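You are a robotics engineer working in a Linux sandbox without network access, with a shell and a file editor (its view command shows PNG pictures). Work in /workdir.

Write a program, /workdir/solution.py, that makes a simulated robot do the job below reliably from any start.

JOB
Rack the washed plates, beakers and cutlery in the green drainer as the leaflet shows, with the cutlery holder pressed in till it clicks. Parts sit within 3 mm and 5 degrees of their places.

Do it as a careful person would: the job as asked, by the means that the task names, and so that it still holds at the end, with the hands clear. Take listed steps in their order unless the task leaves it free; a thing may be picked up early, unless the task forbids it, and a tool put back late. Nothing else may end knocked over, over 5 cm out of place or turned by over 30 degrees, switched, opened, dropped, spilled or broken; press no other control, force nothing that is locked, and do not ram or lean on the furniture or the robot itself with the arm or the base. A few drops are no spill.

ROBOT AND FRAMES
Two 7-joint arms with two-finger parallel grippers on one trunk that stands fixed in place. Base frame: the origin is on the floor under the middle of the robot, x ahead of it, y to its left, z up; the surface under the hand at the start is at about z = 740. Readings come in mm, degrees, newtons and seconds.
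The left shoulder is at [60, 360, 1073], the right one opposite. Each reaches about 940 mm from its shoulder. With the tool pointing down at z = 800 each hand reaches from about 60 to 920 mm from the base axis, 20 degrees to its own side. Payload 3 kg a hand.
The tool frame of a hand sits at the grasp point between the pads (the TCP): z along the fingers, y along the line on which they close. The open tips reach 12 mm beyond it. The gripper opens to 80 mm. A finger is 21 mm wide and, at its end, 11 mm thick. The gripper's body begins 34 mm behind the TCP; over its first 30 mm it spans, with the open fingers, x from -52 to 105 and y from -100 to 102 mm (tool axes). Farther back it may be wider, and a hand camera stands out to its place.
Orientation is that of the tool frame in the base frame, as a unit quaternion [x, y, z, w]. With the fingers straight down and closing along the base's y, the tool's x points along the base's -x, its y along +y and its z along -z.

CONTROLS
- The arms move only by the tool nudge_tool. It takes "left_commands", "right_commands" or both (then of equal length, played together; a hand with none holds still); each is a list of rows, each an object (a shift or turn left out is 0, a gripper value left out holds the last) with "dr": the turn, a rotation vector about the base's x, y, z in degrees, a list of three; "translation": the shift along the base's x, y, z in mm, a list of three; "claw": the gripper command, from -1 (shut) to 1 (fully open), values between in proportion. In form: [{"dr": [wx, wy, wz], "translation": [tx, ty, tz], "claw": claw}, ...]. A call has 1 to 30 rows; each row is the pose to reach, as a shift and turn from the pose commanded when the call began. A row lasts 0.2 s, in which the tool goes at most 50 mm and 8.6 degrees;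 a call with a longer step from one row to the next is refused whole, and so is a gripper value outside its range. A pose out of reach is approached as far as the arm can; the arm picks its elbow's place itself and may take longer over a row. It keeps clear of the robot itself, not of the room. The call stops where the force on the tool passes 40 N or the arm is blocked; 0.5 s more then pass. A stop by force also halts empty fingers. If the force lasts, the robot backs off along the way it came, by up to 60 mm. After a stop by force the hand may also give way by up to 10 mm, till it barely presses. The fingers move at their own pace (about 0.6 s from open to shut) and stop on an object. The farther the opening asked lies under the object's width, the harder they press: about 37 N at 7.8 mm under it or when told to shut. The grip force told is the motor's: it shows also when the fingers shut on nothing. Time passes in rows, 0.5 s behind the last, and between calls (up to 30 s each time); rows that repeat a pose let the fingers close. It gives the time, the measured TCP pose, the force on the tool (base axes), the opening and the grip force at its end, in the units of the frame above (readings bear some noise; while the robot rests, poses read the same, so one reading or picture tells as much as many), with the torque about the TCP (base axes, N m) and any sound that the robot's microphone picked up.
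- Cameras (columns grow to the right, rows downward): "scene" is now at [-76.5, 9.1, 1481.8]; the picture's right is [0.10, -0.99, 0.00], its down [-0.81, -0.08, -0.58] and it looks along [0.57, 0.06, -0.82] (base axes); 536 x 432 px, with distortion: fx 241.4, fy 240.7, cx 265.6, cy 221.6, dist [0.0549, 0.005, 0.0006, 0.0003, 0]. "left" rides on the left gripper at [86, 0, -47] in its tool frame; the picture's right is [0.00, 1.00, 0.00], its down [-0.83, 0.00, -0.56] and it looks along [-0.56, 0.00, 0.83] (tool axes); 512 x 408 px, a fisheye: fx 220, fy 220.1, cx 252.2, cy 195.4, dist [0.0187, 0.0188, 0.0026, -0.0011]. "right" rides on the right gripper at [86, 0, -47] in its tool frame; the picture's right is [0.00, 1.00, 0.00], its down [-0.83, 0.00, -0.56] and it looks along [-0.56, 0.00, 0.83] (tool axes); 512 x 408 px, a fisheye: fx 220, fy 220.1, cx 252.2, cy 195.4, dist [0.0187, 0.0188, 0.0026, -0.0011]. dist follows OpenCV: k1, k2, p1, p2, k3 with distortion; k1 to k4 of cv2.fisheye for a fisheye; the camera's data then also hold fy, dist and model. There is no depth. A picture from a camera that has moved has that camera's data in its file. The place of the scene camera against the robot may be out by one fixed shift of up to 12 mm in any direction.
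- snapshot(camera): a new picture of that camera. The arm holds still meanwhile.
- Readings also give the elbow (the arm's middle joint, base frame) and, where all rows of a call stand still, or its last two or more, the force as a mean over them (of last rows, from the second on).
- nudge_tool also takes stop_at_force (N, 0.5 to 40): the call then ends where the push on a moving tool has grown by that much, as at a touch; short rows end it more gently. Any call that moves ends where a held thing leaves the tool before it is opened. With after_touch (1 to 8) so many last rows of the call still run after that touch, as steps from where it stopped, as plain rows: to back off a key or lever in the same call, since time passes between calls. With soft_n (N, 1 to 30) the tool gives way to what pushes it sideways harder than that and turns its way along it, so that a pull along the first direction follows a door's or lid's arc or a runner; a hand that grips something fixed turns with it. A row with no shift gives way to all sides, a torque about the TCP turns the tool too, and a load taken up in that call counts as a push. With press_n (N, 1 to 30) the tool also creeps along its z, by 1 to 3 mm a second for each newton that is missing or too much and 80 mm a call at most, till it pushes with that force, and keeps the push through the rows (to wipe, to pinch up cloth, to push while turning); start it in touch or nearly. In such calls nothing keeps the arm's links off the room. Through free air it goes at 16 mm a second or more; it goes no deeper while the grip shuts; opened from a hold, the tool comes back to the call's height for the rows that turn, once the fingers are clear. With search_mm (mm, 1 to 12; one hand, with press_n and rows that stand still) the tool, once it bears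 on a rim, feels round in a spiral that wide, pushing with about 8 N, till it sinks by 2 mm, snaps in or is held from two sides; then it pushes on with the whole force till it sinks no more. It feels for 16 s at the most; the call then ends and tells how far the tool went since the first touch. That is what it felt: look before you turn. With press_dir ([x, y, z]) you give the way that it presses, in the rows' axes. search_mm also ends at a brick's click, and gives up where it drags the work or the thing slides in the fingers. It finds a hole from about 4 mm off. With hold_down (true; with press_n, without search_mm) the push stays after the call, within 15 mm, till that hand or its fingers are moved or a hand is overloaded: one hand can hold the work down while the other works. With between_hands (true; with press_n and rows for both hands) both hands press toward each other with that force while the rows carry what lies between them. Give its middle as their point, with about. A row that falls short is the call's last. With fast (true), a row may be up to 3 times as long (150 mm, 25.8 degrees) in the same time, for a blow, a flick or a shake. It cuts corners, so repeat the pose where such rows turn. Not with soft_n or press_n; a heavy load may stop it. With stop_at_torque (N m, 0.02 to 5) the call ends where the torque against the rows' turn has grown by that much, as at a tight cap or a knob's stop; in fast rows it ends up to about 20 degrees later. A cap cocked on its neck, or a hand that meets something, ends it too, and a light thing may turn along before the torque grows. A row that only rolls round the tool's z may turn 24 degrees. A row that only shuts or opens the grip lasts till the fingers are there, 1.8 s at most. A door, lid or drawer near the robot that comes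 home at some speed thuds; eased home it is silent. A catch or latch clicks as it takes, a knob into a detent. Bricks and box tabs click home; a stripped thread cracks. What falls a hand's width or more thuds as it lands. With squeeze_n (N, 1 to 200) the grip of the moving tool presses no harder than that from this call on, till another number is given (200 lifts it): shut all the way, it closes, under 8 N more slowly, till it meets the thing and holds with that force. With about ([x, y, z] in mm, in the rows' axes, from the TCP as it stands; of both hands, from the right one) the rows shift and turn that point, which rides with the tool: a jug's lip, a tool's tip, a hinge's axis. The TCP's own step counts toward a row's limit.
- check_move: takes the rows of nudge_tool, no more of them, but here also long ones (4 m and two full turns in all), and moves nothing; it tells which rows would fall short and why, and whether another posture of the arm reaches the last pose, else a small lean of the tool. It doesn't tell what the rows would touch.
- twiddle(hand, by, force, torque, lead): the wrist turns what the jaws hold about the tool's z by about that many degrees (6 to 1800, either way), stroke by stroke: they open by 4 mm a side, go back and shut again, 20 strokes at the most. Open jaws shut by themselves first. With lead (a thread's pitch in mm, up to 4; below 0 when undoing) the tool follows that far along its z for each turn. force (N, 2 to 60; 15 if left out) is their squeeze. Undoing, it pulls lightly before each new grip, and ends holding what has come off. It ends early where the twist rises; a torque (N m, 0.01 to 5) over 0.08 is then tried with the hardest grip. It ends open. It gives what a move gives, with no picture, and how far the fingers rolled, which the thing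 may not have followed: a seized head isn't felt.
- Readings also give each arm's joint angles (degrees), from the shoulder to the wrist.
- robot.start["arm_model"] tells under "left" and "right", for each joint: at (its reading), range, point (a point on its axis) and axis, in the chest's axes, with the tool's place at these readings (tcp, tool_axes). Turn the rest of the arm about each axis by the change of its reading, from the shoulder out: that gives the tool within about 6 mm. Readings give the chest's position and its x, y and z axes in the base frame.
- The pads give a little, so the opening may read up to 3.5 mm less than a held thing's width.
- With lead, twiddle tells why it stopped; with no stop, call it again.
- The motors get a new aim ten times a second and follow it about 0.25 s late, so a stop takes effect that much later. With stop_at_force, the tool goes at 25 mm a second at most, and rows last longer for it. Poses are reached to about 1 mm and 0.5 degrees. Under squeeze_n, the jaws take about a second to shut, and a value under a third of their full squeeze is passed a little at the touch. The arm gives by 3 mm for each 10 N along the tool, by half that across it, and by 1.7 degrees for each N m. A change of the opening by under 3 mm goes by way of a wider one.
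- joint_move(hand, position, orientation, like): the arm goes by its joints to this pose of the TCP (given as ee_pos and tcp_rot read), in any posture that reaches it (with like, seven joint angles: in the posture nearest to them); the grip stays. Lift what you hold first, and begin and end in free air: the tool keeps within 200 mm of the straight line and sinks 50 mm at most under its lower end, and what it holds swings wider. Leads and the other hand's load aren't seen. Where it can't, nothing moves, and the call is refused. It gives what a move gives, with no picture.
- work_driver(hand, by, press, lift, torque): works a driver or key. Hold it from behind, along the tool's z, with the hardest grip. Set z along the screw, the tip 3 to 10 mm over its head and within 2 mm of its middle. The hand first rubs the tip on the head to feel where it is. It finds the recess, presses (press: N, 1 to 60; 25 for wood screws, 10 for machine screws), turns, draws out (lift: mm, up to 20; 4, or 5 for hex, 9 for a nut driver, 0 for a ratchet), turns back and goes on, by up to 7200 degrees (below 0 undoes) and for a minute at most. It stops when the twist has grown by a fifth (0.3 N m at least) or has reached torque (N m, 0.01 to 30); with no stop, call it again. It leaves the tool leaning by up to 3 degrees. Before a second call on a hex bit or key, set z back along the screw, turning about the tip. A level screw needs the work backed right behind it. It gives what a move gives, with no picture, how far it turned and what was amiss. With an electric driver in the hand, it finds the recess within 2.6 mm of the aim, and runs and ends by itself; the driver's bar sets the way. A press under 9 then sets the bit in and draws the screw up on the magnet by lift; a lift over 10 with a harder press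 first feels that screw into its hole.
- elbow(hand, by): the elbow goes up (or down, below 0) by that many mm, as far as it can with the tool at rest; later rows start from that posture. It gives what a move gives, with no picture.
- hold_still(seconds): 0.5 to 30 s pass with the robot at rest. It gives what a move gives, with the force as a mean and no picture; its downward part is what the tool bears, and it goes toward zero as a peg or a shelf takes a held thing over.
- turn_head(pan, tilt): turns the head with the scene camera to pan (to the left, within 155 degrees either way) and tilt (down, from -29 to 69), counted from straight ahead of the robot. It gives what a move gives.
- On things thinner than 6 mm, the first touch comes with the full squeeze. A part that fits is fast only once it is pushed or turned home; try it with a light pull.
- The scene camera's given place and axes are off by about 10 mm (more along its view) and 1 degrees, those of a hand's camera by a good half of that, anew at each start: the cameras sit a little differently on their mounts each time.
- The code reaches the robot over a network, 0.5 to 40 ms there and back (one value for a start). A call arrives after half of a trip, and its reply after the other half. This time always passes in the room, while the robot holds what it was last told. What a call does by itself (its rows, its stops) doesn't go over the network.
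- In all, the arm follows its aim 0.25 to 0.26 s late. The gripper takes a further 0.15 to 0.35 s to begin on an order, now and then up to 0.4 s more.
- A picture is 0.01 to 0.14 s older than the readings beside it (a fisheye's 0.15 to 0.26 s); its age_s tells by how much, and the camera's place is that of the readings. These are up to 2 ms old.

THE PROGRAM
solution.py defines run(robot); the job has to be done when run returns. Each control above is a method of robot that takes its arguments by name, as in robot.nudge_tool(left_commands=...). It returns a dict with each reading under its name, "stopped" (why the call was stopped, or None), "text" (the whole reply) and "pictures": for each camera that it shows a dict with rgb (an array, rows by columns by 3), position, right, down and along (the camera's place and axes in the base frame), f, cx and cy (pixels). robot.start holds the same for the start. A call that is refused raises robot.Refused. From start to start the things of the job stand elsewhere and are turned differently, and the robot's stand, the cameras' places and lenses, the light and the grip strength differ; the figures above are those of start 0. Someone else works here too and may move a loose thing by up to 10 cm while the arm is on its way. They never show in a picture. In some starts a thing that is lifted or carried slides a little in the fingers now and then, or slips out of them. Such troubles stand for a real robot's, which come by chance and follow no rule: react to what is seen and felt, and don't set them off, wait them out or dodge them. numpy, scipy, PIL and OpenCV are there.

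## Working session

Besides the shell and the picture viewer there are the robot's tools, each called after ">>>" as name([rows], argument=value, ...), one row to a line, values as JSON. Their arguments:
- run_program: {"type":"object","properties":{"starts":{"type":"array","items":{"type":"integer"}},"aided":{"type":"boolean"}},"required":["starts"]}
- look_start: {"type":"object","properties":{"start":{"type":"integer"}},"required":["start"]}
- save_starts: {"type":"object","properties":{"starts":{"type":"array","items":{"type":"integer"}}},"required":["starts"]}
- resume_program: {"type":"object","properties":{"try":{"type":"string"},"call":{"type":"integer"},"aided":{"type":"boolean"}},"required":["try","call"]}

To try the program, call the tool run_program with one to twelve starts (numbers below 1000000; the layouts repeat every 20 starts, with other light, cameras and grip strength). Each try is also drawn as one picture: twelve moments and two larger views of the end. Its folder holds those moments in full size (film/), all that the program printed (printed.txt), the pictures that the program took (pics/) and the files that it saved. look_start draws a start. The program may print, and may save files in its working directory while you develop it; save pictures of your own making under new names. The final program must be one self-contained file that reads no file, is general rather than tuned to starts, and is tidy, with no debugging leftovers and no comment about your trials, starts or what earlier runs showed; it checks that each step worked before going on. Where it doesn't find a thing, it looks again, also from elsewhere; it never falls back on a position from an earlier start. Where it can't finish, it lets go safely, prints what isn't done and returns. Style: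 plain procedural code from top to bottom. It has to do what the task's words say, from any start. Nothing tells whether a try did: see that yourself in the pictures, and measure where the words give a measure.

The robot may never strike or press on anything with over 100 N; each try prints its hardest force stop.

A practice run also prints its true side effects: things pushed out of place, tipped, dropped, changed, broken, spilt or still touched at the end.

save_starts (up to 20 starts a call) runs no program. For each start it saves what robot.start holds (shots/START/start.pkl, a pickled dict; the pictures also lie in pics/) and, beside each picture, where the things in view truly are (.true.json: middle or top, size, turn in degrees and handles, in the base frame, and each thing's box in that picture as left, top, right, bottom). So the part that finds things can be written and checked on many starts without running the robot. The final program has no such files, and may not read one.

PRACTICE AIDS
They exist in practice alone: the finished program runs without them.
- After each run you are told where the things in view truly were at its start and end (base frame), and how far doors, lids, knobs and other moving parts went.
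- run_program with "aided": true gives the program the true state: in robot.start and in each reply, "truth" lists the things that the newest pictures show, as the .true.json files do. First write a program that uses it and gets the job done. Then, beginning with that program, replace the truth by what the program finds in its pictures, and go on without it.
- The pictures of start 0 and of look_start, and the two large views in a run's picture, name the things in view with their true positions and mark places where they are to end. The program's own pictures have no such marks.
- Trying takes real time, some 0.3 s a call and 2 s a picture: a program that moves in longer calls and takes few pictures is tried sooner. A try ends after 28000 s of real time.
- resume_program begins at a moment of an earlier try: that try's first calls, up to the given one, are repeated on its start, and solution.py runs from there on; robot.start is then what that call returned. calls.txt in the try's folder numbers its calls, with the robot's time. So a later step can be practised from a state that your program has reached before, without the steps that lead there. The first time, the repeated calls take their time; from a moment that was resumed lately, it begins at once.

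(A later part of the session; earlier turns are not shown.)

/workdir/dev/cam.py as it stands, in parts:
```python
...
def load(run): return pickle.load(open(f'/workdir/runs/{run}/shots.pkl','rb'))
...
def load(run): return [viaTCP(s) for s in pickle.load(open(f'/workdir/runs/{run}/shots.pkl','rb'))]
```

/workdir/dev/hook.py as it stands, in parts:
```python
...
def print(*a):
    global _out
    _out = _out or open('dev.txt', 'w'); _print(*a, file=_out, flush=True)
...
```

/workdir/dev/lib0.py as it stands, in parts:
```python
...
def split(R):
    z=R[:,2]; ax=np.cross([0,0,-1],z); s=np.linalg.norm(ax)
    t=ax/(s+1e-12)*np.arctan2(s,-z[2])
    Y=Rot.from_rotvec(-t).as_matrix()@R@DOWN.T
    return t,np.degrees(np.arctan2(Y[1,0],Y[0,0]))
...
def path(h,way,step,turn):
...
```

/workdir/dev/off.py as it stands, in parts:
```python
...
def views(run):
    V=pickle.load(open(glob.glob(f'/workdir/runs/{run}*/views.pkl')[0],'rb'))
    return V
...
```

```bash
cd /workdir; for f in hook.py sum.py lg.py sv.py e2.py off.py ed.py mkresume.py plantest.py; do echo "## $f"; cat dev/$f; done; ls runs
```

```text
## hook.py


# ---- dev hook
import pickle, sys, time as _time
VIEWS = []; TRUTH = {}; LOG = []
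_call, _snap, _run, _rack, _mih, _cg, _letgo, _survey = call, snap, run, rack, measure_in_hand, choose_grasp, let_go, survey
_print = print; _out = None
def print(*a):
    global _out
    _out = _out or open('dev.txt', 'w'); _print(*a, file=_out, flush=True)
np.set_printoptions(precision=1, suppress=True, linewidth=170)
TN={'plate':'small plate','beaker':'beaker','holder':'cutlery holder','spoon':'rice spoon','ladle':'small ladle'}
def truth_of(kind, p):
    t=[t for t in TRUTH.get('now') or [] if t['name']==TN[kind]]
    return min(t,key=lambda t:np.linalg.norm(t['centre']-p)) if t else None
def call(control, **a):
    r = _call(control, **a)
    if r.get('truth') is not None: TRUTH['now'] = r['truth']
    known=('stops so far','clock','left_','right_','chest','head','left joints allow','right joints allow','taken')
    for l in r['text'].split('\n'):
        if l.strip() and not l.startswith(known) and 'as much as was asked' not in l and control != 'elbow': print('   >>', len(LOG)+1, control, l.replace('stopped in ','').split('(the readings')[0].split('; the commanded')[0][:110])
    f = sys._getframe(1); names=[]
    while f and f.f_code.co_name != 'run': names.append(f.f_code.co_name); f = f.f_back
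    R = STATE['readings']
    LOG.append(dict(control=control, where='<'.join(names), tag=TRUTH.get('tag'), held={h: v and dict(v) for h, v in STATE['held'].items()}, truth=TRUTH.get('now'), rd={k: v for k, v in R.items() if k not in ('pictures', 'truth', 'arm_model')}))
    return r
def snap(camera):
    v = _snap(camera)
    f = sys._getframe(1); tag = f.f_code.co_name + '<' + f.f_back.f_code.co_name
    VIEWS.append(dict(v, tag=TRUTH.get('tag', '') + ' ' + tag, call=len(LOG), truth=TRUTH.get('now'), mounts=dict(STATE['mounts']), drainer=STATE['drainer'], gains=dict(STATE['gains']), things=dict(STATE['things']), held={h: v and dict(v) for h, v in STATE['held'].items()}, clock=STATE['readings']['clock'], state=pickle.dumps({k: v for k, v in STATE.items() if k not in ('robot', 'readings')})))
    return v
def survey():
    _survey(); D = STATE['drainer']
    print('drainer', D[:3, 3], round(bearing(D[:3, 0]), 2), [difference(CAMERA_MOUNT, STATE['mounts'][h])[:3] for h in SIDE], 'leaflet', STATE['things']['leaflet'][1][:2, 3])
def rack(name):
    TRUTH['tag'] = name; print(f"== {name} call {len(LOG)} t {STATE['readings']['clock']:.0f}")
    pickle.dump(dict({k: v for k, v in STATE.items() if k != 'robot'}, readings={k: v for k, v in STATE['readings'].items() if k not in ('pictures', 'truth', 'arm_model')}), open(f'state_{len(LOG)}.pkl', 'wb'))
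    return _rack(name)
def choose_grasp(name):
    t0 = _time.time(); hand, way = _cg(name); kind, T = STATE['things'][name]; tool = T @ way['tool']
    print(f"   grasp {hand} at {middle_of(kind, T)} tilt {angle(T[:3, 2], Z):.0f}/{bearing(T[:3, 2]):.0f} tool {to_key(hand, tool)[3:]} cost {way['cost']:.0f} comfort {comfort(hand, tool):.0f} {_time.time() - t0:.1f}s")
    return hand, way
def measure_in_hand(hand):
    hold = STATE['held'][hand]; old = hold['pose']; kind = PARTS[hold['name']][0]; _mih(hand); T = tool_pose(hand) @ hold['pose']; t = truth_of(kind, middle_of(kind, T))
    print(f"   hand: shift {hold['pose'][:3, 3] - old[:3, 3]} turn {angle(old[:3, 2], hold['pose'][:3, 2]):.1f} w {reading(hand, 'grip_width')}", t and f"err {middle_of(kind, T) - t['centre']} tilt {angle(T[:3, 2], Z):.1f}/{t['tilt']}" or '')
def run(robot):
    t0 = _time.time()
    try:
        _run(robot)
        if TRUTH.get('now') is not None:
            TRUTH['tag'] = 'end'; snap('scene'); pickle.dump(TRUTH['now'], open('end.pkl', 'wb'))
    finally:
        pickle.dump(VIEWS, open('views.pkl', 'wb')); pickle.dump(LOG, open('log.pkl', 'wb')); _print('real', round(_time.time() - t0), 'racked', len(STATE['racked']))
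_misfit = misfit
def misfit(name, T):
    r = _misfit(name, T); kind = PARTS[name][0]; t = truth_of(kind, middle_of(kind, T))
    print(f"   sits {r[0]:.1f} {r[1]:.1f} s{sys._getframe(1).f_locals.get('share', 0):.2f}", t and f"err {middle_of(kind, T) - t['centre']} tilt {angle(T[:3, 2], Z):.1f}/{t['tilt']}" or ''); return r
## sum.py
import sys,glob,pickle,re,os,numpy as np
from collections import Counter
for d in sorted(sum((glob.glob(f'/workdir/runs/{a}*') for a in sys.argv[1:]),[])):
    if not os.path.exists(d+'/dev.txt'): print(d,'no dev.txt'); continue
    tr=Counter(re.sub(r'\(.*','',l.strip())[:70] for l in open(d+'/dev.txt') if not l.startswith((' ','==','drainer')))
    out=''
    if os.path.exists(d+'/end.pkl'):
        E=pickle.load(open(d+'/end.pkl','rb')); D=[t for t in E if t['name']=='dish drainer']
        if D:
            D=np.array(D[0]['centre'])
            out=' '.join(f"{t['name'].split()[-1][0]}({t['centre'][0]-D[0]:.0f},{t['centre'][1]-D[1]:.0f})t{t['tilt']}y{t['yaw']:.0f}" for t in E if t['name'] in ('rice spoon','small ladle') and t['centre'][2]>800)
            out+=' P'+','.join(str(t['tilt']) for t in E if t['name']=='small plate')
    print(d.split('/')[-1],out,'|','; '.join(f"{k}{' x%d'%n if n>1 else ''}" for k,n in tr.items()))
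## lg.py
import sys,glob,pickle,numpy as np
from scipy.spatial.transform import Rotation as R
np.set_printoptions(precision=1,suppress=True,linewidth=170)
L=pickle.load(open(glob.glob(f'/workdir/runs/{sys.argv[1]}*/log.pkl')[0],'rb')); h=sys.argv[2]
for i in eval('np.r_['+sys.argv[3]+']'):
    l=L[i-1]; r=l['rd']; z=R.from_quat(r[h+'_tcp_rot']).as_matrix()[:,2]
    print(i,'<'.join(l['where'].split('<')[:3])[-30:],f"t{r['clock']:.0f}",np.array(r[h+'_ee_pos']),f"lean{np.degrees(np.arccos(-z[2])):.0f} F",np.array(r[h+'_force']),'w',r[h+'_grip_width'],r[h+'_grip_force'],(r.get('stopped') or '')[8:40])
## sv.py
exec(open('/workdir/dev/off.py').read())
V=views(sys.argv[1])
if sys.argv[2]=='list':
    for i,v in enumerate(V): print(i,v['camera'],round(v['clock']),v['tag'])
else:
    idx=eval('np.r_['+sys.argv[2]+']')
    save(tile([label(V[i]['rgb'],f"{i} {V[i]['tag']}",float(sys.argv[3])) for i in idx],int(sys.argv[4])))
## e2.py
exec(open('/workdir/dev/off.py').read())
V=views(sys.argv[1]); ims=[]; sc=float(sys.argv[3]) if len(sys.argv)>3 else 1
for i in eval(sys.argv[2]):
    v=V[i]; st(v); name=[n for n in PARTS if v['tag'].startswith(n)][0]; kind=PARTS[name][0]; h=v['held'].get(v['camera'])
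    T=v['tool']@h['pose'] if h else STATE['things'][name][1] if name in STATE['things'] else STATE['drainer']@PARTS[name][2]
    for k in range(2): T,s=refit(name,T,[v],resting=not h)
    t=tr(v,kind,middle_of(kind,T)); print(i,middle_of(kind,T),T[:3,2],round(s,2),t['centre'],t['tilt'],t['yaw'])
    im=draw(v,kind,T,sc=sc)
    if kind not in CUTLERY:
        e,d,o=outline(v,name,T[:3,3],20)
        for p in (project(v,e+100*d)+.5)*sc-.5: cv2.circle(im,tuple(np.int32(p)),1,(255,255,255),-1)
    ims.append(im)
save(tile(ims,min(len(ims),3)))
## off.py
"""offline access to the program"""
import glob, pickle, json, sys, time
exec(''.join(open(f).read() for f in sorted(glob.glob('/workdir/src/*.py'))))
np.set_printoptions(precision=2,suppress=True,linewidth=170)
def reset(D=(455,25,750)):
    STATE.clear(); STATE.update(readings={'chest position':[0,0,1073]},mounts={h:CAMERA_MOUNT for h in SIDE},gains={},drainer=shift(D),things={},held={h:None for h in SIDE})
def old(run):
    out=[]
    for s in pickle.load(open(f'/workdir/runs/{run}/shots.pkl','rb')):
        s['camera']=h=s['cam']
        if h in SIDE:
            T=shift(s['rd'][h+'_ee_pos']); T[:3,:3]=Rotation.from_quat(s['rd'][h+'_tcp_rot']).as_matrix(); s['tool']=T; s['opening']=s['rd'][h+'_grip_width']
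        out.append(s)
    return out
def save(im,name='s'): cv2.imwrite(f'/workdir/dev/v/{name}.png',np.ascontiguousarray(im[:,:,::-1]))
def tile(ims, cols):
    ims=list(ims)
    while len(ims)%cols: ims.append(np.zeros_like(ims[0]))
    return np.vstack([np.hstack(ims[i:i+cols]) for i in range(0,len(ims),cols)])
reset()
def views(run):
    V=pickle.load(open(glob.glob(f'/workdir/runs/{run}*/views.pkl')[0],'rb'))
    return V
def restore(v):
    STATE.update(mounts=dict(v['mounts']),drainer=v['drainer'],gains=dict(v['gains']),things=dict(v['things']),held=dict(v['held']))
def label(im,t,sc=1):
    im=cv2.resize(im,(int(512*sc),int(408*sc)),interpolation=cv2.INTER_CUBIC if sc>1 else cv2.INTER_AREA); cv2.putText(im,t,(4,14),0,.45,(255,255,0),1); return im
def setup(run):
    V=views(run); reset(); STATE['drainer']=spot_drainer(V[1],V[1]['tool'][:2,3]); ok=calibrate(V[1:8]); balance_white(V[1]); balance_white(V[5]); balance_white(V[0])
    print(run,ok,STATE['drainer'][:3,3],round(bearing(STATE['drainer'][:3,0]),2),[difference(CAMERA_MOUNT,STATE['mounts'][h]).round(1) for h in SIDE]); return V
def draw(v,kind,T,im=None,sc=1,col=(255,0,0)):
    im=cv2.resize(v['rgb'],None,fx=sc,fy=sc,interpolation=cv2.INTER_CUBIC) if im is None else im
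    for P in HULLS[kind] if kind not in CUTLERY else []:
        px=(project(v,apply(T,P))+.5)*sc-.5; cv2.polylines(im,[np.int32(cv2.convexHull(np.float32(px))*16)],True,col,1,cv2.LINE_AA,4)
    if kind in CUTLERY:
        px=(project(v,apply(T,cutlery_outline(*CUTLERY[kind][:3])))+.5)*sc-.5; cv2.polylines(im,[np.int32(px*16)],True,col,1,cv2.LINE_AA,4)
    return im
TN={'plate':'small plate','beaker':'beaker','holder':'cutlery holder','spoon':'rice spoon','ladle':'small ladle'}
def tr(v,kind,p):
    t=[t for t in v['truth'] if t['name']==TN[kind]]
    return min(t,key=lambda t:np.linalg.norm(t['centre']-p)) if t else dict(centre=np.zeros(3),tilt=0,yaw=0)
def world(s):
    """STATE from the truth of layout s (orientation of tilted things guessed)"""
    T={}
    for c in ('scene','left','right'):
        for t in json.load(open(f'/workdir/shots/{s}/pics/000_{c}.true.json'))['things']: T[(t['name'],tuple(t['centre']))]=t
    g=lambda n:[t for t in T.values() if t['name']==n]
    reset(g('dish drainer')[0]['centre'][:2]+[750]); STATE.update(racked=set()); STATE['last seen']={}
    for h in SIDE:
        P=rest_pose(h); STATE['readings'][h+'_ee_pos']=P[:3,3]; STATE['readings'][h+'_tcp_rot']=Rotation.from_matrix(P[:3,:3]).as_quat()
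    STATE['things']['drainer']=('drainer',STATE['drainer']); L=g('drainer leaflet')[0]
    STATE['things']['leaflet']=('leaflet',shift(L['centre'][:2],740)@turn(Z,L['yaw']+90)@shift(-96.5,0,0))
    return g
def st(v):
    STATE.update(pickle.loads(v['state']))
## ed.py
def sub(p,a,b):
    p='/workdir/'+p; s=open(p).read(); assert s.count(a)==1,(p,a,s.count(a)); open(p,'w').write(s.replace(a,b))
def fn(p,name,new):
    """replace top-level function"""
    import re
    p='/workdir/'+p; s=open(p).read(); a=s.index(f'\ndef {name}(')+1
    m=re.search(r'\n\n\n(?=\S)|\n*\Z',s[a:]); b=a+m.start()
    if not new.strip(): s=s[:a]+s[a+m.end():]
    else: s=s[:a]+new.strip('\n')+s[b:]
    open(p,'w').write(s)
## mkresume.py
"""python dev/mkresume.py RUN CALL [last part name] -> builds solution.py resuming from state_CALL.pkl"""
import sys, glob, base64, zlib, pickle, subprocess
d=glob.glob(f'/workdir/runs/{sys.argv[1]}*')[0]; n=int(sys.argv[2])
st=pickle.load(open(f'{d}/state_{n}.pkl','rb'))
open('/workdir/dev/resume.py','w').write(f'''
import base64, zlib
STOP = {sys.argv[3] if len(sys.argv)>3 else None!r}
def survey():
    st = pickle.loads(zlib.decompress(base64.b64decode({base64.b64encode(zlib.compress(pickle.dumps(st)))!r})))
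    rd = st.pop('readings'); rd.update(STATE['readings']); STATE.update(st); STATE['readings'] = rd; LOG.extend([None] * {n})
_rack2 = rack
def rack(name):
    if STOP in STATE['racked']: return False
    return name in STATE['racked'] or _rack2(name)
''')
subprocess.run(['/workdir/build.sh','dev/hook.py','dev/resume.py'])
print('resume', d.split('/')[-1], n, sorted(st['racked']))
## plantest.py
exec(open('/workdir/dev/off.py').read())
rng=np.random.default_rng(int(sys.argv[2]) if len(sys.argv)>2 else 0)
for s in eval(sys.argv[1]):
    g=world(s); left={k:g(n) for k,n in TN.items()}
    for name,(kind,_,_) in PARTS.items():
        t=left[kind].pop(0)
        if kind in CUTLERY: T=shift(t['centre'][:2],750+CUTLERY[kind][3])@turn(X,90)@shift(0,0,-CUTLERY[kind][0]/2)
        elif kind=='holder': T=shift(t['centre'])@turn(Z,t['yaw']+90 if t['tilt']<45 else rng.uniform(0,360))@turn(X,t['tilt'])
        else: T=shift(t['centre'])@turn(Z,rng.uniform(0,360) if t['tilt']!=53 else 90)@turn(X,t['tilt'])
        if kind=='holder' and t['tilt']>45: T=shift(0,0,sinkage(kind,T)[0])@T
        remember(name,T)
    out=[]
    for name,(kind,_,place) in PARTS.items():
        for k in range(4):
            t0=time.time()
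            try: hand,way=choose_grasp(name)
            except RuntimeError as e: out.append(f'{name}:FAIL({time.time()-t0:.0f}s)'); break
            T=STATE['things'].pop(name)[1]; STATE['held'][hand]=dict(way,name=name); P,racks=destination(hand); STATE['held'][hand]=None
            out.append(f"{kind[0]}{hand[0].upper()}{way['cost']:.0f}/{comfort(hand,T@way['tool']):.0f}/{comfort(hand,P@inv(way['pose'])):.0f}"+('' if racks else '>')+(f'({time.time()-t0:.0f}s)' if time.time()-t0>1.5 else '')+(f"d{P[2,3]-776:.0f}" if racks and kind in CUTLERY else ''))
            remember(name,P)
            if racks: break
        remember(name,STATE['drainer']@place)
    print(s,' '.join(out),flush=True)
002_start1
003_start0
004_start0
005_start0
006_start0
007_start0
008_start0
009_start0
010_start0
011_start0
012_start0
013_start0
014_start0
015_start33
015_start38
016_start0
017_start0
018_start0
019_start21
019_start23
020_start23
021_start23
022_start100
022_start102
022_start105
022_start106
022_start113
022_start117
022_start118
022_start119
023_start119
023_start23
```

```bash
cd /workdir; python dev/sv.py 022_start105 list | tail -22; python dev/sv.py 022_start105 52:61 0.9 3; grep -A40 "== far spoon" runs/022_start105/dev.txt | head -70
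```

```text
46 right 432 orange beaker measure_in_hand<measure_in_hand
47 right 443 orange beaker look<sits_right
48 right 446 cutlery holder look<find
49 right 452 cutlery holder take<rack
50 right 472 cutlery holder measure_in_hand<measure_in_hand
51 right 490 cutlery holder look<sits_right
52 right 494 far spoon look<find
53 right 497 far spoon look<find
54 right 500 far spoon look<find
55 right 504 far spoon look<find
56 right 510 far spoon take<rack
57 right 518 far spoon look<find
58 right 524 far spoon take<rack
59 right 532 far spoon look<find
60 right 538 far spoon take<rack
61 right 546 far spoon look<find
62 right 553 far spoon take<rack
63 right 565 far spoon measure_in_hand<measure_in_hand
64 right 574 far spoon measure_in_hand<measure_in_hand
65 right 583 far spoon measure_in_hand<measure_in_hand
66 right 591 far spoon measure_in_hand<measure_in_hand
67 scene 604 end run<<module>
== far spoon call 242 t 490
   grasp right at [ 315.9 -385.6  758.9] tilt 90/-90 tool [28. -0. 90.] cost 0 comfort 49 0.1s
far spoon: it is no longer where it was
   grasp right at [ 319.7 -384.8  758.9] tilt 90/-90 tool [28. -0. 90.] cost 0 comfort 52 0.1s
far spoon: it is no longer where it was
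   grasp right at [ 321.9 -385.6  758.9] tilt 90/-88 tool [28.  1. 92.] cost 0 comfort 55 0.1s
far spoon: it is no longer where it was
   grasp right at [ 319.7 -384.8  758.9] tilt 90/-90 tool [28. -0. 90.] cost 0 comfort 52 0.1s
   hand: shift [0. 0. 0.] turn 0.0 w 6.6 err [ 60.  135.9 184.6] tilt 10.3/90
far spoon: it does not go down
   hand: shift [0. 0. 0.] turn 0.0 w 5.7 err [ 60.  136.6 184.4] tilt 10.7/90
far spoon: it does not go down
   hand: shift [0. 0. 0.] turn 0.0 w 5.7 err [ 59.7 135.4 184.4] tilt 10.7/90
far spoon: it does not go down
   hand: shift [0. 0. 0.] turn 0.0 w 5.7 err [ 60.8 135.8 184.2] tilt 10.6/90
far spoon: it does not go down
```

View /workdir/dev/v/s.png

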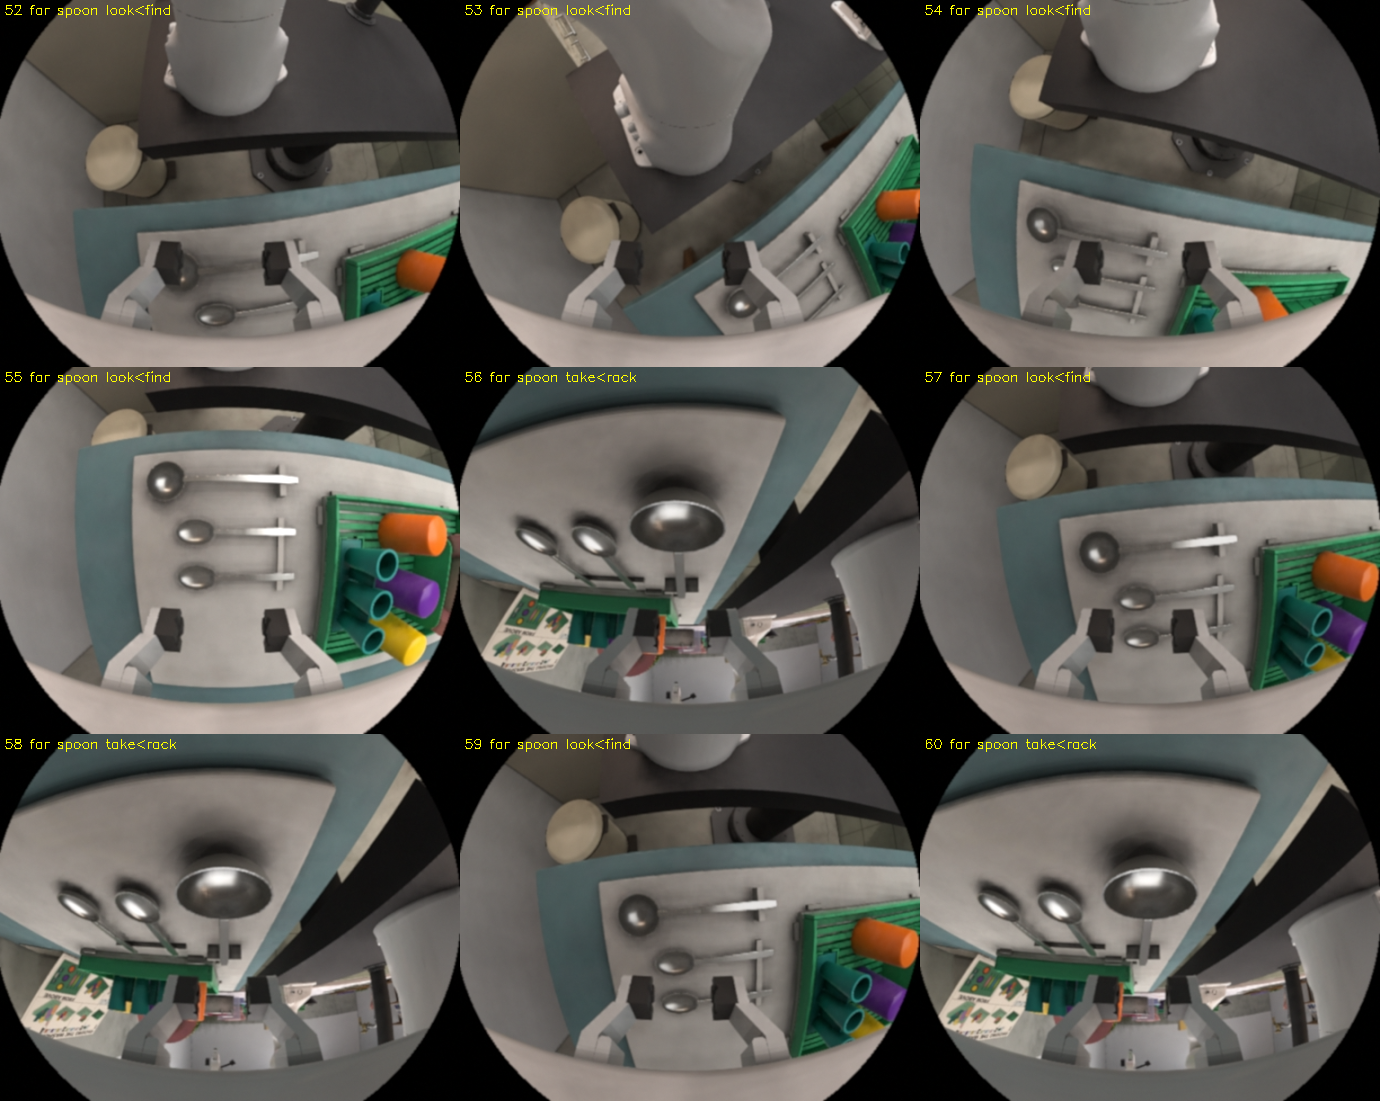

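```bash
cd /workdir; grep -A40 "== far spoon" runs/022_start106/dev.txt | head -40;  grep -A40 "== far spoon" runs/022_start100/dev.txt | head -40; python dev/sv.py 022_start106 list | tail -14; python dev/sv.py 022_start100 list | tail -16; python dev/sv.py 022_start106 47:53 0.9 3; cp dev/v/s.png dev/v/a.png; python dev/sv.py 022_start100 46:52 0.9 3; python -c "
import cv2,numpy as np
cv2.imwrite('/workdir/dev/v/s.png',np.vstack([cv2.imread('/workdir/dev/v/a.png'),cv2.imread('/workdir/dev/v/s.png')]))"
```

```text
== far spoon call 232 t 452
   grasp right at [ 382.  -204.9  759.9] tilt 90/-92 tool [28. -1. 88.] cost 0 comfort 77 0.1s
far spoon: the fingers closed to 0 mm
far spoon: there is no way to take it
far spoon: there is no way to take it
far spoon: there is no way to take it
far spoon: there is no way to take it
far spoon: there is no way to take it
far spoon: there is no way to take it
== far spoon call 200 t 400
   grasp right at [ 332.1 -252.   758.8] tilt 90/-90 tool [28. -0. 90.] cost 0 comfort 63 0.1s
far spoon: the hand met something
   grasp right at [ 353.  -306.   758.8] tilt 90/-86 tool [27.9  2.  94. ] cost 0 comfort 74 0.1s
far spoon: it is no longer where it was
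   grasp right at [ 347.8 -308.2  758.8] tilt 90/-86 tool [27.9  2.  94. ] cost 0 comfort 70 0.1s
   hand: shift [0. 0. 0.] turn 0.0 w 6.1 err [-0.4  6.2  1.5] tilt 10.6/9
== near spoon call 233 t 468
   grasp right at [ 389.9 -254.2  758.8] tilt 90/-90 tool [28. -0. 90.] cost 0 comfort 82 0.1s
   hand: shift [0. 0. 0.] turn 0.0 w 6.1 err [-0.8  2.6  3.8] tilt 90.0/89
   grasp right at [ 389.1 -266.6  758.8] tilt 90/-92 tool [28. -1. 88.] cost 0 comfort 82 0.1s
   hand: shift [0. 0. 0.] turn 0.0 w 6.2 err [0.  2.3 1.8] tilt 90.1/89
   grasp right at [ 388.5 -268.1  758.8] tilt 90/-92 tool [28. -1. 88.] cost 0 comfort 82 0.1s
   hand: shift [0. 0. 0.] turn 0.0 w 6.6 err [-1.1  1.5  1.6] tilt 89.8/89
   grasp right at [ 390.2 -267.1  758.8] tilt 90/-92 tool [28. -1. 88.] cost 0 comfort 82 0.1s
   hand: shift [0. 0. 0.] turn 0.0 w 6.3 err [-0.1  0.8  1.8] tilt 90.1/93
   grasp right at [ 391.5 -266.5  758.8] tilt 90/-90 tool [28. -0. 90.] cost 0 comfort 83 0.1s
   hand: shift [0. 0. 0.] turn 0.0 w 6.1 err [-0.2  2.   1.1] tilt 90.2/90
   grasp right at [ 390.8 -267.3  758.8] tilt 90/-92 tool [28. -1. 88.] cost 0 comfort 82 0.1s
   hand: shift [0. 0. 0.] turn 0.0 w 6.3 err [0.4 2.5 1.9] tilt 90.1/89
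   grasp right at [ 397.5 -264.9  758.8] tilt 90/-92 tool [28. -1. 88.] cost 0 comfort 82 0.1s
near spoon: it is no longer where it was
44 right 424 cutlery holder take<rack
45 right 437 cutlery holder measure_in_hand<measure_in_hand
46 right 452 cutlery holder look<sits_right
47 right 455 far spoon look<find
48 right 459 far spoon look<find
49 right 462 far spoon look<find
50 right 467 far spoon take<rack
51 right 484 far spoon look<find
52 right 490 far spoon look<find
53 right 496 far spoon look<find
54 right 502 far spoon look<find
55 right 508 far spoon look<find
56 right 514 far spoon look<find
57 scene 522 end run<<module>
61 right 518 near spoon measure_in_hand<measure_in_hand
62 right 528 near spoon look<find
63 right 533 near spoon take<rack
64 right 544 near spoon measure_in_hand<measure_in_hand
65 right 555 near spoon look<find
66 right 560 near spoon take<rack
67 right 572 near spoon measure_in_hand<measure_in_hand
68 right 586 near spoon look<find
69 right 591 near spoon take<rack
70 right 601 near spoon measure_in_hand<measure_in_hand
71 right 611 near spoon look<find
72 right 616 near spoon take<rack
73 right 627 near spoon measure_in_hand<measure_in_hand
74 right 640 near spoon look<find
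75 right 644 near spoon take<rack
76 scene 651 end run<<module>
```

View /workdir/dev/v/s.png

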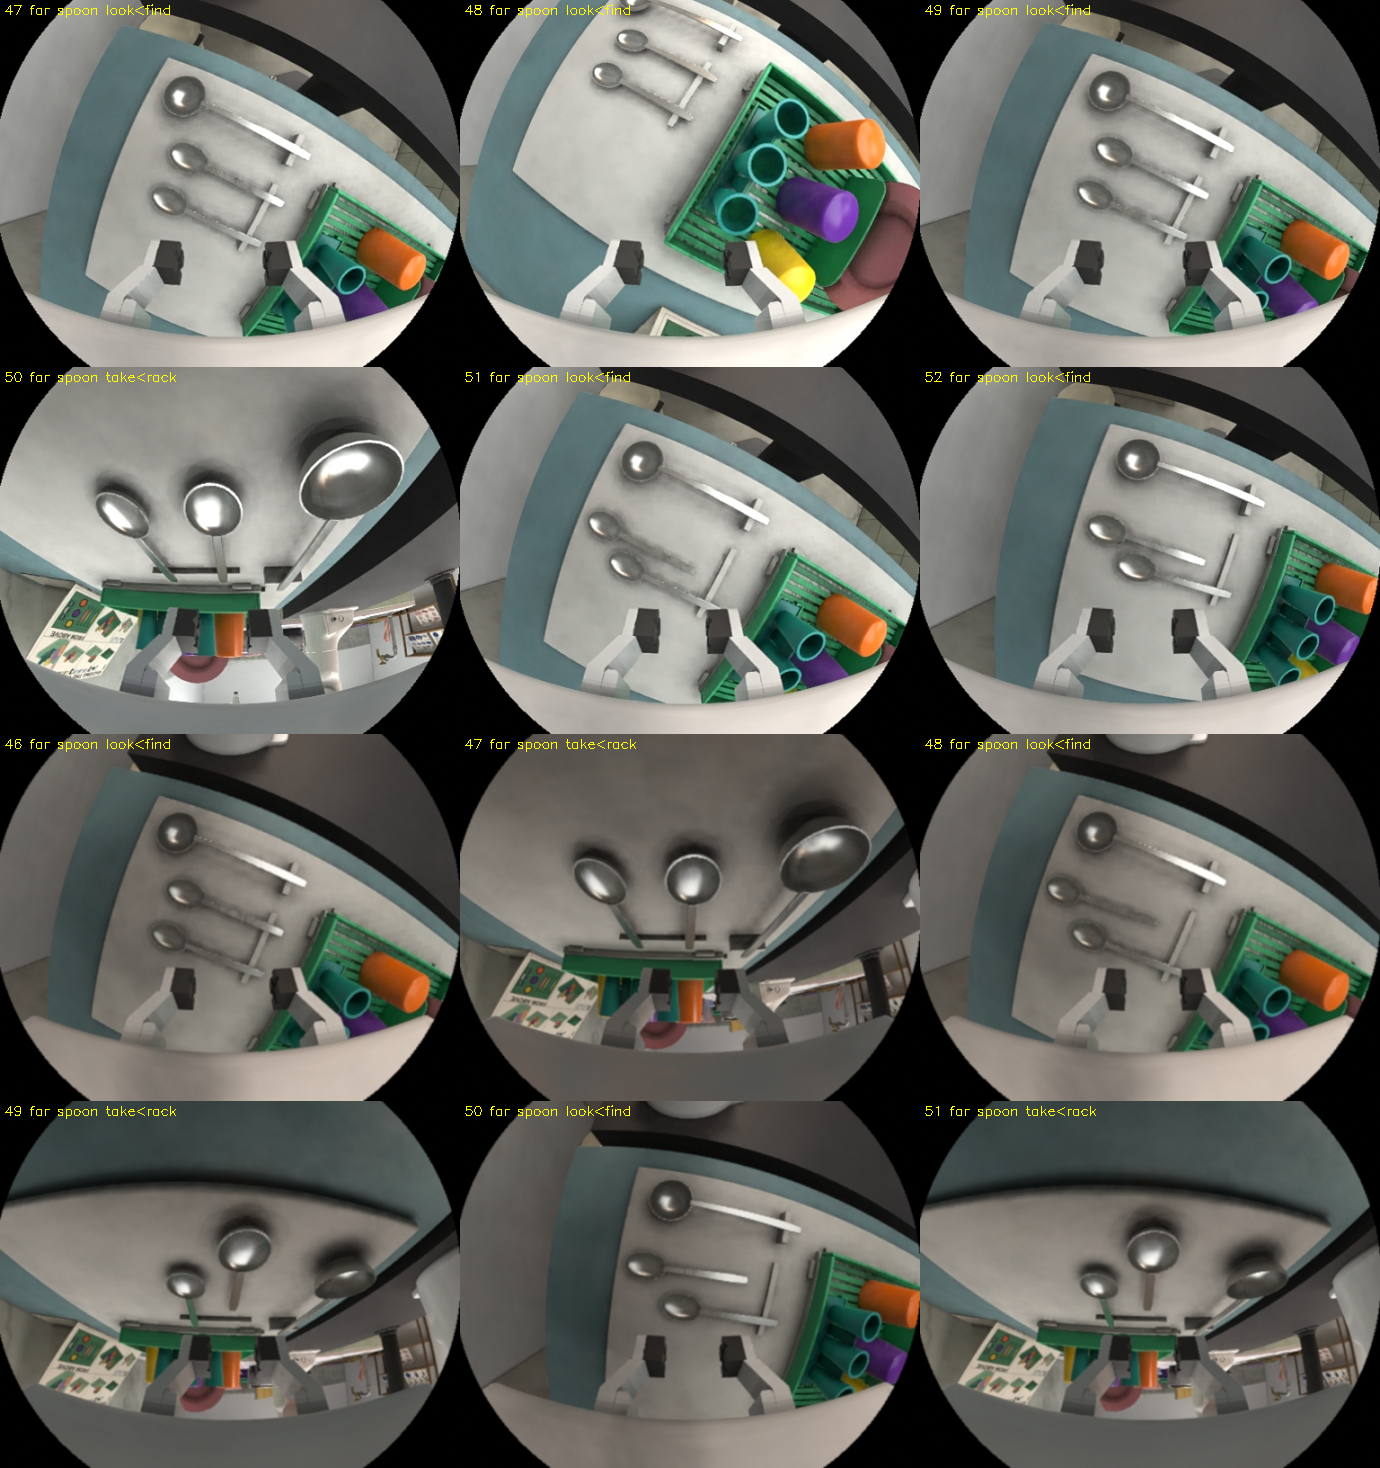

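```bash
cd /workdir; python dev/lg.py 022_start106 right 238:252; python dev/lg.py 022_start100 right 202:212; python - <<'E'
import pickle,numpy as np
for r,idx in (('022_start106',(49,50,51)),('022_start100',(46,47,48))):
    V=pickle.load(open(f'/workdir/runs/{r}/views.pkl','rb'))
    for i in idx:
        print(r,i,V[i]['call'],[(t['centre'],t['yaw'],t['tilt']) for t in V[i]['truth'] if t['name'] in('rice spoon','small ladle')])
E
```

```text
238 snap<snap<look t462 [ 421.4 -196.4  906.1] lean29 F [0.3 0.  0.7] w 42.1 0.1 
239 send<follow<travel t467 [ 377.6 -247.1  822.8] lean28 F [ 0.3  0.3 -0.4] w 24.4 0.0 
240 snap<snap<take t467 [ 377.6 -247.1  822.8] lean28 F [ 0.3  0.3 -0.4] w 24.4 0.0 
241 send<follow<take t469 [ 381.9 -230.2  794. ] lean23 F [-0.9  0.4 -0.2] w 24.4 0.1 
242 send<follow<settle t470 [ 383.8 -229.9  794. ] lean23 F [ 0.5  0.  -0.8] w 24.4 0.0 
243 send<follow<settle t471 [ 381.6 -230.1  795.7] lean23 F [-0.1  0.   0. ] w 24.4 0.1 
244 send<follow<settle t472 [ 382.8 -231.1  794.5] lean23 F [ 0.2 -0.1  0.9] w 24.4 0.0 
245 send<follow<settle t473 [ 382.8 -231.   795.4] lean23 F [-0.7  0.2  0.7] w 24.4 0.1 
246 send<follow<take t475 [ 381.5 -218.7  770.1] lean23 F [0.1 0.5 2.5] w 24.4 0.1 in row 8 (right hand): the force
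247 send<set_opening<take t477 [ 381.6 -218.8  769.9] lean23 F [-0.1  0.3  0.6] w 0.2 12.6 
248 send<set_opening<recover t478 [ 381.5 -218.8  769.9] lean23 F [-0.2  1.1  0.7] w 24.0 0.0 
249 send<follow<recover t480 [ 381.3 -242.9  826.7] lean23 F [-0.8  0.2  0.3] w 24.0 0.1 
250 send<follow<travel t484 [ 413.1 -189.5  901.2] lean29 F [ 0.3 -0.4 -0.2] w 24.0 0.0 
251 snap<snap<look t484 [ 413.1 -189.5  901.2] lean29 F [ 0.3 -0.4 -0.2] w 24.0 0.0 
202 snap<snap<look t402 [ 360.9 -237.5  895.7] lean29 F [ 0.2  0.4 -0.5] w 42.1 0.0 
203 send<follow<travel t407 [ 332.8 -295.4  819.2] lean28 F [ 0.2 -0.9  0.9] w 24.2 0.0 
204 snap<snap<take t407 [ 332.8 -295.4  819.2] lean28 F [ 0.2 -0.9  0.9] w 24.2 0.0 
205 send<follow<take t410 [ 332.4 -279.5  794.7] lean23 F [-0.3 -0.2  0.3] w 24.2 0.1 
206 send<follow<take t412 [ 333.  -269.7  770.4] lean23 F [ 1.  -0.2  1.3] w 24.2 0.1 in row 7 (right hand): the force
207 send<set_opening<recover t413 [ 333.  -269.7  770.4] lean23 F [0.1 1.  0.5] w 30.1 0.1 
208 send<follow<recover t415 [ 332.5 -293.7  826. ] lean23 F [0.4 0.  0.1] w 30.1 0.0 
209 send<follow<travel t419 [ 361.5 -237.4  896.2] lean29 F [-0.1  0.2 -0.6] w 30.1 0.0 
210 snap<snap<look t419 [ 361.5 -237.4  896.2] lean29 F [-0.1  0.2 -0.6] w 30.1 0.0 
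211 send<follow<travel t424 [ 355.9 -348.2  819.4] lean28 F [ 0.2 -0.3 -0.2] w 24.3 0.0 
022_start106 49 238 [([440.0, -205.0, 755.0], 27.0, 90), ([383.0, -205.0, 755.0], 27.0, 90), ([320.0, -223.0, 761.0], 100.0, 90)]
022_start106 50 240 [([440.0, -205.0, 755.0], 27.0, 90), ([383.0, -205.0, 755.0], 27.0, 90), ([320.0, -223.0, 761.0], 100.0, 90)]
022_start106 51 251 [([440.0, -205.0, 755.0], 27.0, 90), ([409.0, -252.0, 752.0], -91.0, 86), ([320.0, -223.0, 761.0], 100.0, 90)]
022_start100 46 202 [([390.0, -255.0, 755.0], 27.0, 90), ([333.0, -255.0, 755.0], 27.0, 90), ([270.0, -273.0, 761.0], 100.0, 90)]
022_start100 47 204 [([390.0, -255.0, 755.0], 27.0, 90), ([333.0, -255.0, 755.0], 27.0, 90), ([270.0, -273.0, 761.0], 100.0, 90)]
022_start100 48 210 [([390.0, -255.0, 755.0], 27.0, 90), ([347.0, -307.0, 752.0], -87.0, 86), ([270.0, -273.0, 761.0], 100.0, 90)]
```

```bash
cd /workdir; python - <<'E'
import pickle,numpy as np
for r,idx in (('022_start106',range(238,252)),('022_start100',range(202,211))):
    L=pickle.load(open(f'/workdir/runs/{r}/log.pkl','rb'))
    for i in idx:
        print(r[-3:],i,L[i-1]['where'][:28],[(t['centre'],t['tilt']) for t in L[i-1]['truth'] if t['name'] in('rice spoon',)][-1:])
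E
ls runs/022_start106 runs/022_start106/pics | head -40; cat runs/022_start106/printed.txt | tail -20; grep -n "" runs/022_start106/calls.txt | sed -n 240,250p | cut -c1-200
```

```text
106 238 snap<snap<look<find<take<rac [([383.0, -205.0, 755.0], 90)]
106 239 send<follow<travel<take<rack [([383.0, -205.0, 755.0], 90)]
106 240 snap<snap<take<rack<rack [([383.0, -205.0, 755.0], 90)]
106 241 send<follow<take<rack<rack [([383.0, -205.0, 755.0], 90)]
106 242 send<follow<settle<take<rack [([383.0, -205.0, 755.0], 90)]
106 243 send<follow<settle<take<rack [([383.0, -205.0, 755.0], 90)]
106 244 send<follow<settle<take<rack [([404.0, -252.0, 755.0], 90)]
106 245 send<follow<settle<take<rack [([404.0, -252.0, 752.0], 86)]
106 246 send<follow<take<rack<rack [([404.0, -252.0, 752.0], 86)]
106 247 send<set_opening<take<rack<r [([404.0, -252.0, 752.0], 86)]
106 248 send<set_opening<recover<rac [([409.0, -252.0, 752.0], 86)]
106 249 send<follow<recover<rack<rac [([409.0, -252.0, 752.0], 86)]
106 250 send<follow<travel<look<find [([409.0, -252.0, 752.0], 86)]
106 251 snap<snap<look<find<take<rac [([409.0, -252.0, 752.0], 86)]
100 202 snap<snap<look<find<take<rac [([333.0, -255.0, 755.0], 90)]
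100 203 send<follow<travel<take<rack [([333.0, -255.0, 755.0], 90)]
100 204 snap<snap<take<rack<rack [([333.0, -255.0, 755.0], 90)]
100 205 send<follow<take<rack<rack [([347.0, -307.0, 752.0], 86)]
100 206 send<follow<take<rack<rack [([347.0, -307.0, 752.0], 86)]
100 207 send<set_opening<recover<rac [([348.0, -307.0, 752.0], 86)]
100 208 send<follow<recover<rack<rac [([347.0, -307.0, 752.0], 86)]
100 209 send<follow<travel<look<find [([347.0, -307.0, 752.0], 86)]
100 210 snap<snap<look<find<take<rac [([347.0, -307.0, 752.0], 86)]
runs/022_start106:
calls.txt
dev.txt
end.pkl
film
film.png
log.pkl
pics
printed.txt
solution.py
state_108.pkl
state_129.pkl
state_166.pkl
state_18.pkl
state_212.pkl
state_232.pkl
state_40.pkl
state_64.pkl
state_87.pkl
views.pkl

runs/022_start106/pics:
000_left.json
000_left.png
000_right.json
000_right.png
000_scene.json
000_scene.png
004_scene.json
004_scene.png
007_right.json
007_right.png
009_right.json
009_right.png
012_right.json
012_right.png
014_right.json
014_right.png
018_left.json
018_left.png
real 754 racked 8
240:240 467.1 s snapshot
241:241 469.2 s nudge_tool
242:242 470.1 s nudge_tool
243:243 471.1 s nudge_tool
244:244 472.0 s nudge_tool
245:245 472.9 s nudge_tool
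246:246 475.0 s nudge_tool
247:247 476.9 s nudge_tool
248:248 478.1 s nudge_tool
249:249 479.8 s nudge_tool
250:250 483.6 s nudge_tool
```

```bash
cd /workdir; cat > dev/ev.py <<'E'
"""events: jumps of things and slips"""
import sys,glob,pickle,numpy as np,os
np.set_printoptions(precision=0,suppress=True,linewidth=170)
for d in sorted(sum((glob.glob(f'/workdir/runs/{a}*') for a in sys.argv[1:]),[])):
    if not os.path.exists(d+'/log.pkl'): continue
    L=pickle.load(open(d+'/log.pkl','rb')); print(d.split('/')[-1])
    for i,l in enumerate(L):
        if not l: continue
        s=l['rd'].get('stopped') or ''
        if 'left the tool' in s:
            h='left' if 'left hand' in s else 'right'
            nx=L[min(i+3,len(L)-1)]['rd']
            print('  ',i+1,l['tag'],l['where'][:40],np.array(l['rd'][h+'_ee_pos']),'w',l['rd'][h+'_grip_width'],'->',nx[h+'_grip_width'],s[8:16])
E
python dev/ev.py 019 020 021 022; grep -h "hand: shift" runs/022*/dev.txt | awk '{print}' | wc -l; python dev/sum.py 022
```

```text
019_start21
019_start23
020_start23
021_start23
022_start100
   49 blue plate send<follow<travel<put<rack<rack [535. 311. 993.] w 0.2 -> 24.0 in row 9
022_start102
   101 pink plate send<set_opening<take<rack<rack [341. 579. 916.] w 0.1 -> 23.9 in row 1
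   283 near spoon send<follow<travel<put<rack<rack [ 436. -162.  920.] w 0.9 -> 0.9 in row 8
022_start105
022_start106
022_start113
022_start117
022_start118
   53 blue plate send<follow<take<rack<rack [530. 579. 794.] w 23.9 -> 4.5 in row 5
022_start119
   31 first lime plate send<set_opening<take<rack<rack [535. 311. 914.] w 0.0 -> 24.1 in row 1
   45 first lime plate send<follow<take<rack<rack [676. 398. 780.] w 19.6 -> 0.0 in row 5
   61 first lime plate send<set_opening<take<rack<rack [674. 351. 904.] w 0.0 -> 24.0 in row 1
   77 first lime plate send<set_opening<take<rack<rack [751. 543. 904.] w 0.0 -> 24.1 in row 1
74
022_start100  | blue plate: it slipped out of the fingers; purple beaker: it is no longer where it was; far spoon: the hand met something; far spoon: it is no longer where it was; near spoon: it is no longer where it was
022_start102  | blue plate: it is no longer where it was; pink plate: it slipped out of the fingers; cutlery holder: it did not click
022_start105  | pink plate: it does not go down; purple beaker: it is no longer where it was; orange beaker: stopped in row 11 ; far spoon: it is no longer where it was x3; far spoon: it does not go down x4
022_start106  | far spoon: the fingers closed to 0 mm; far spoon: there is no way to take it x6
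022_start113  | purple beaker: it is no longer where it was; cutlery holder: the hand met something x7
022_start117  | yellow beaker: there is no way to take it x5; cutlery holder: the hand met something x7
022_start118  | second lime plate: stopped in row 8 ; yellow beaker: the hand met something; yellow beaker: the right hand fell short of its pose x2
022_start119  | first lime plate: it slipped out of the fingers x4; first lime plate: there is no way to take it x3
```

```bash
cd /workdir; for r in 019 020 022; do for d in runs/${r}_*; do [ -f $d/dev.txt ] && awk -v d=${d##*t} '/^==/{n=$2" "$3} /hand: shift/{if (n !~ /spoon|ladle|plate|lime/) print d, n, $0}' $d/dev.txt; done; done | sed 's/   hand: shift//' | python -c "
import sys,re,numpy as np
for l in sys.stdin:
    v=np.array(re.findall(r'-?\d+\.\d*',l)[:4],float)
    if np.linalg.norm(v[:3])>2.5 or v[3]>2.5: print(l.rstrip())
"; grep -A12 "== near spoon" runs/022_start102/dev.txt; grep -A3 -E "== (far spoon|near spoon|ladle)" runs/022_start102/dev.txt runs/020*/dev.txt | grep hand:
```

```text
100 purple beaker  [-1.1  0.7  4.1] turn 0.6 w 47.6 err [-0.6 -1.2  1.5] tilt 0.8/1
102 cutlery holder  [-0.1  0.1 -4. ] turn 0.4 w 31.4 err [ 1.   0.3 -0.3] tilt 0.3/3
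105 orange beaker  [-1.1  0.4  3.7] turn 9.1 w 50.7 err [ 1.  -0.5  1.1] tilt 85.0/84
106 purple beaker  [-0.6 -2.5  0.4] turn 0.7 w 47.7 err [-0.6  0.5  0.6] tilt 0.8/0
106 purple beaker  [0.4 0.  6.3] turn 2.6 w 47.2 err [-0.2 -0.9 -3. ] tilt 2.8/1
== near spoon call 274 t 517
   grasp right at [ 438.5 -204.4  759. ] tilt 90/-92 tool [28. -1. 88.] cost 0 comfort 79 0.1s
   >> 283 nudge_tool row 8 (right hand): the held thing left the tool
   hand: shift [0. 0. 0.] turn 0.0 w 0.9 err [-88.6   7.3  96.8] tilt 10.6/10
== ladle call 295 t 558
   grasp right at [ 320.  -222.4  770. ] tilt 90/-90 tool [28. -0. 90.] cost 0 comfort 55 0.1s
   hand: shift [0. 0. 0.] turn 0.0 w 6.0 err [ 0.2 10.4  1.2] tilt 10.8/11
runs/022_start102/dev.txt-   hand: shift [0. 0. 0.] turn 0.0 w 6.0 err [-0.6  3.1  3.3] tilt 89.8/88
runs/022_start102/dev.txt-   hand: shift [0. 0. 0.] turn 0.0 w 0.9 err [-88.6   7.3  96.8] tilt 10.6/10
runs/022_start102/dev.txt-   hand: shift [0. 0. 0.] turn 0.0 w 6.0 err [ 0.2 10.4  1.2] tilt 10.8/11grep: runs/020*/dev.txt: No such file or directory
```

```bash
cd /workdir; python dev/sv.py 020 list | tail -18; python dev/sv.py 020 "-13:-1" 0.7 4
```

```text
39 right 334 cutlery holder take<rack
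40 right 346 cutlery holder measure_in_hand<measure_in_hand
41 right 362 cutlery holder look<sits_right
42 right 365 far spoon look<find
43 right 370 far spoon take<rack
44 right 384 far spoon measure_in_hand<measure_in_hand
45 right 400 far spoon look<sits_right
46 right 404 far spoon look<sits_right
47 right 408 near spoon look<find
48 right 413 near spoon take<rack
49 right 429 near spoon measure_in_hand<measure_in_hand
50 right 444 near spoon look<sits_right
51 right 448 near spoon look<sits_right
52 right 451 ladle look<find
53 right 456 ladle take<rack
54 right 473 ladle measure_in_hand<measure_in_hand
55 right 487 ladle look<sits_right
56 right 491 ladle look<sits_right
```

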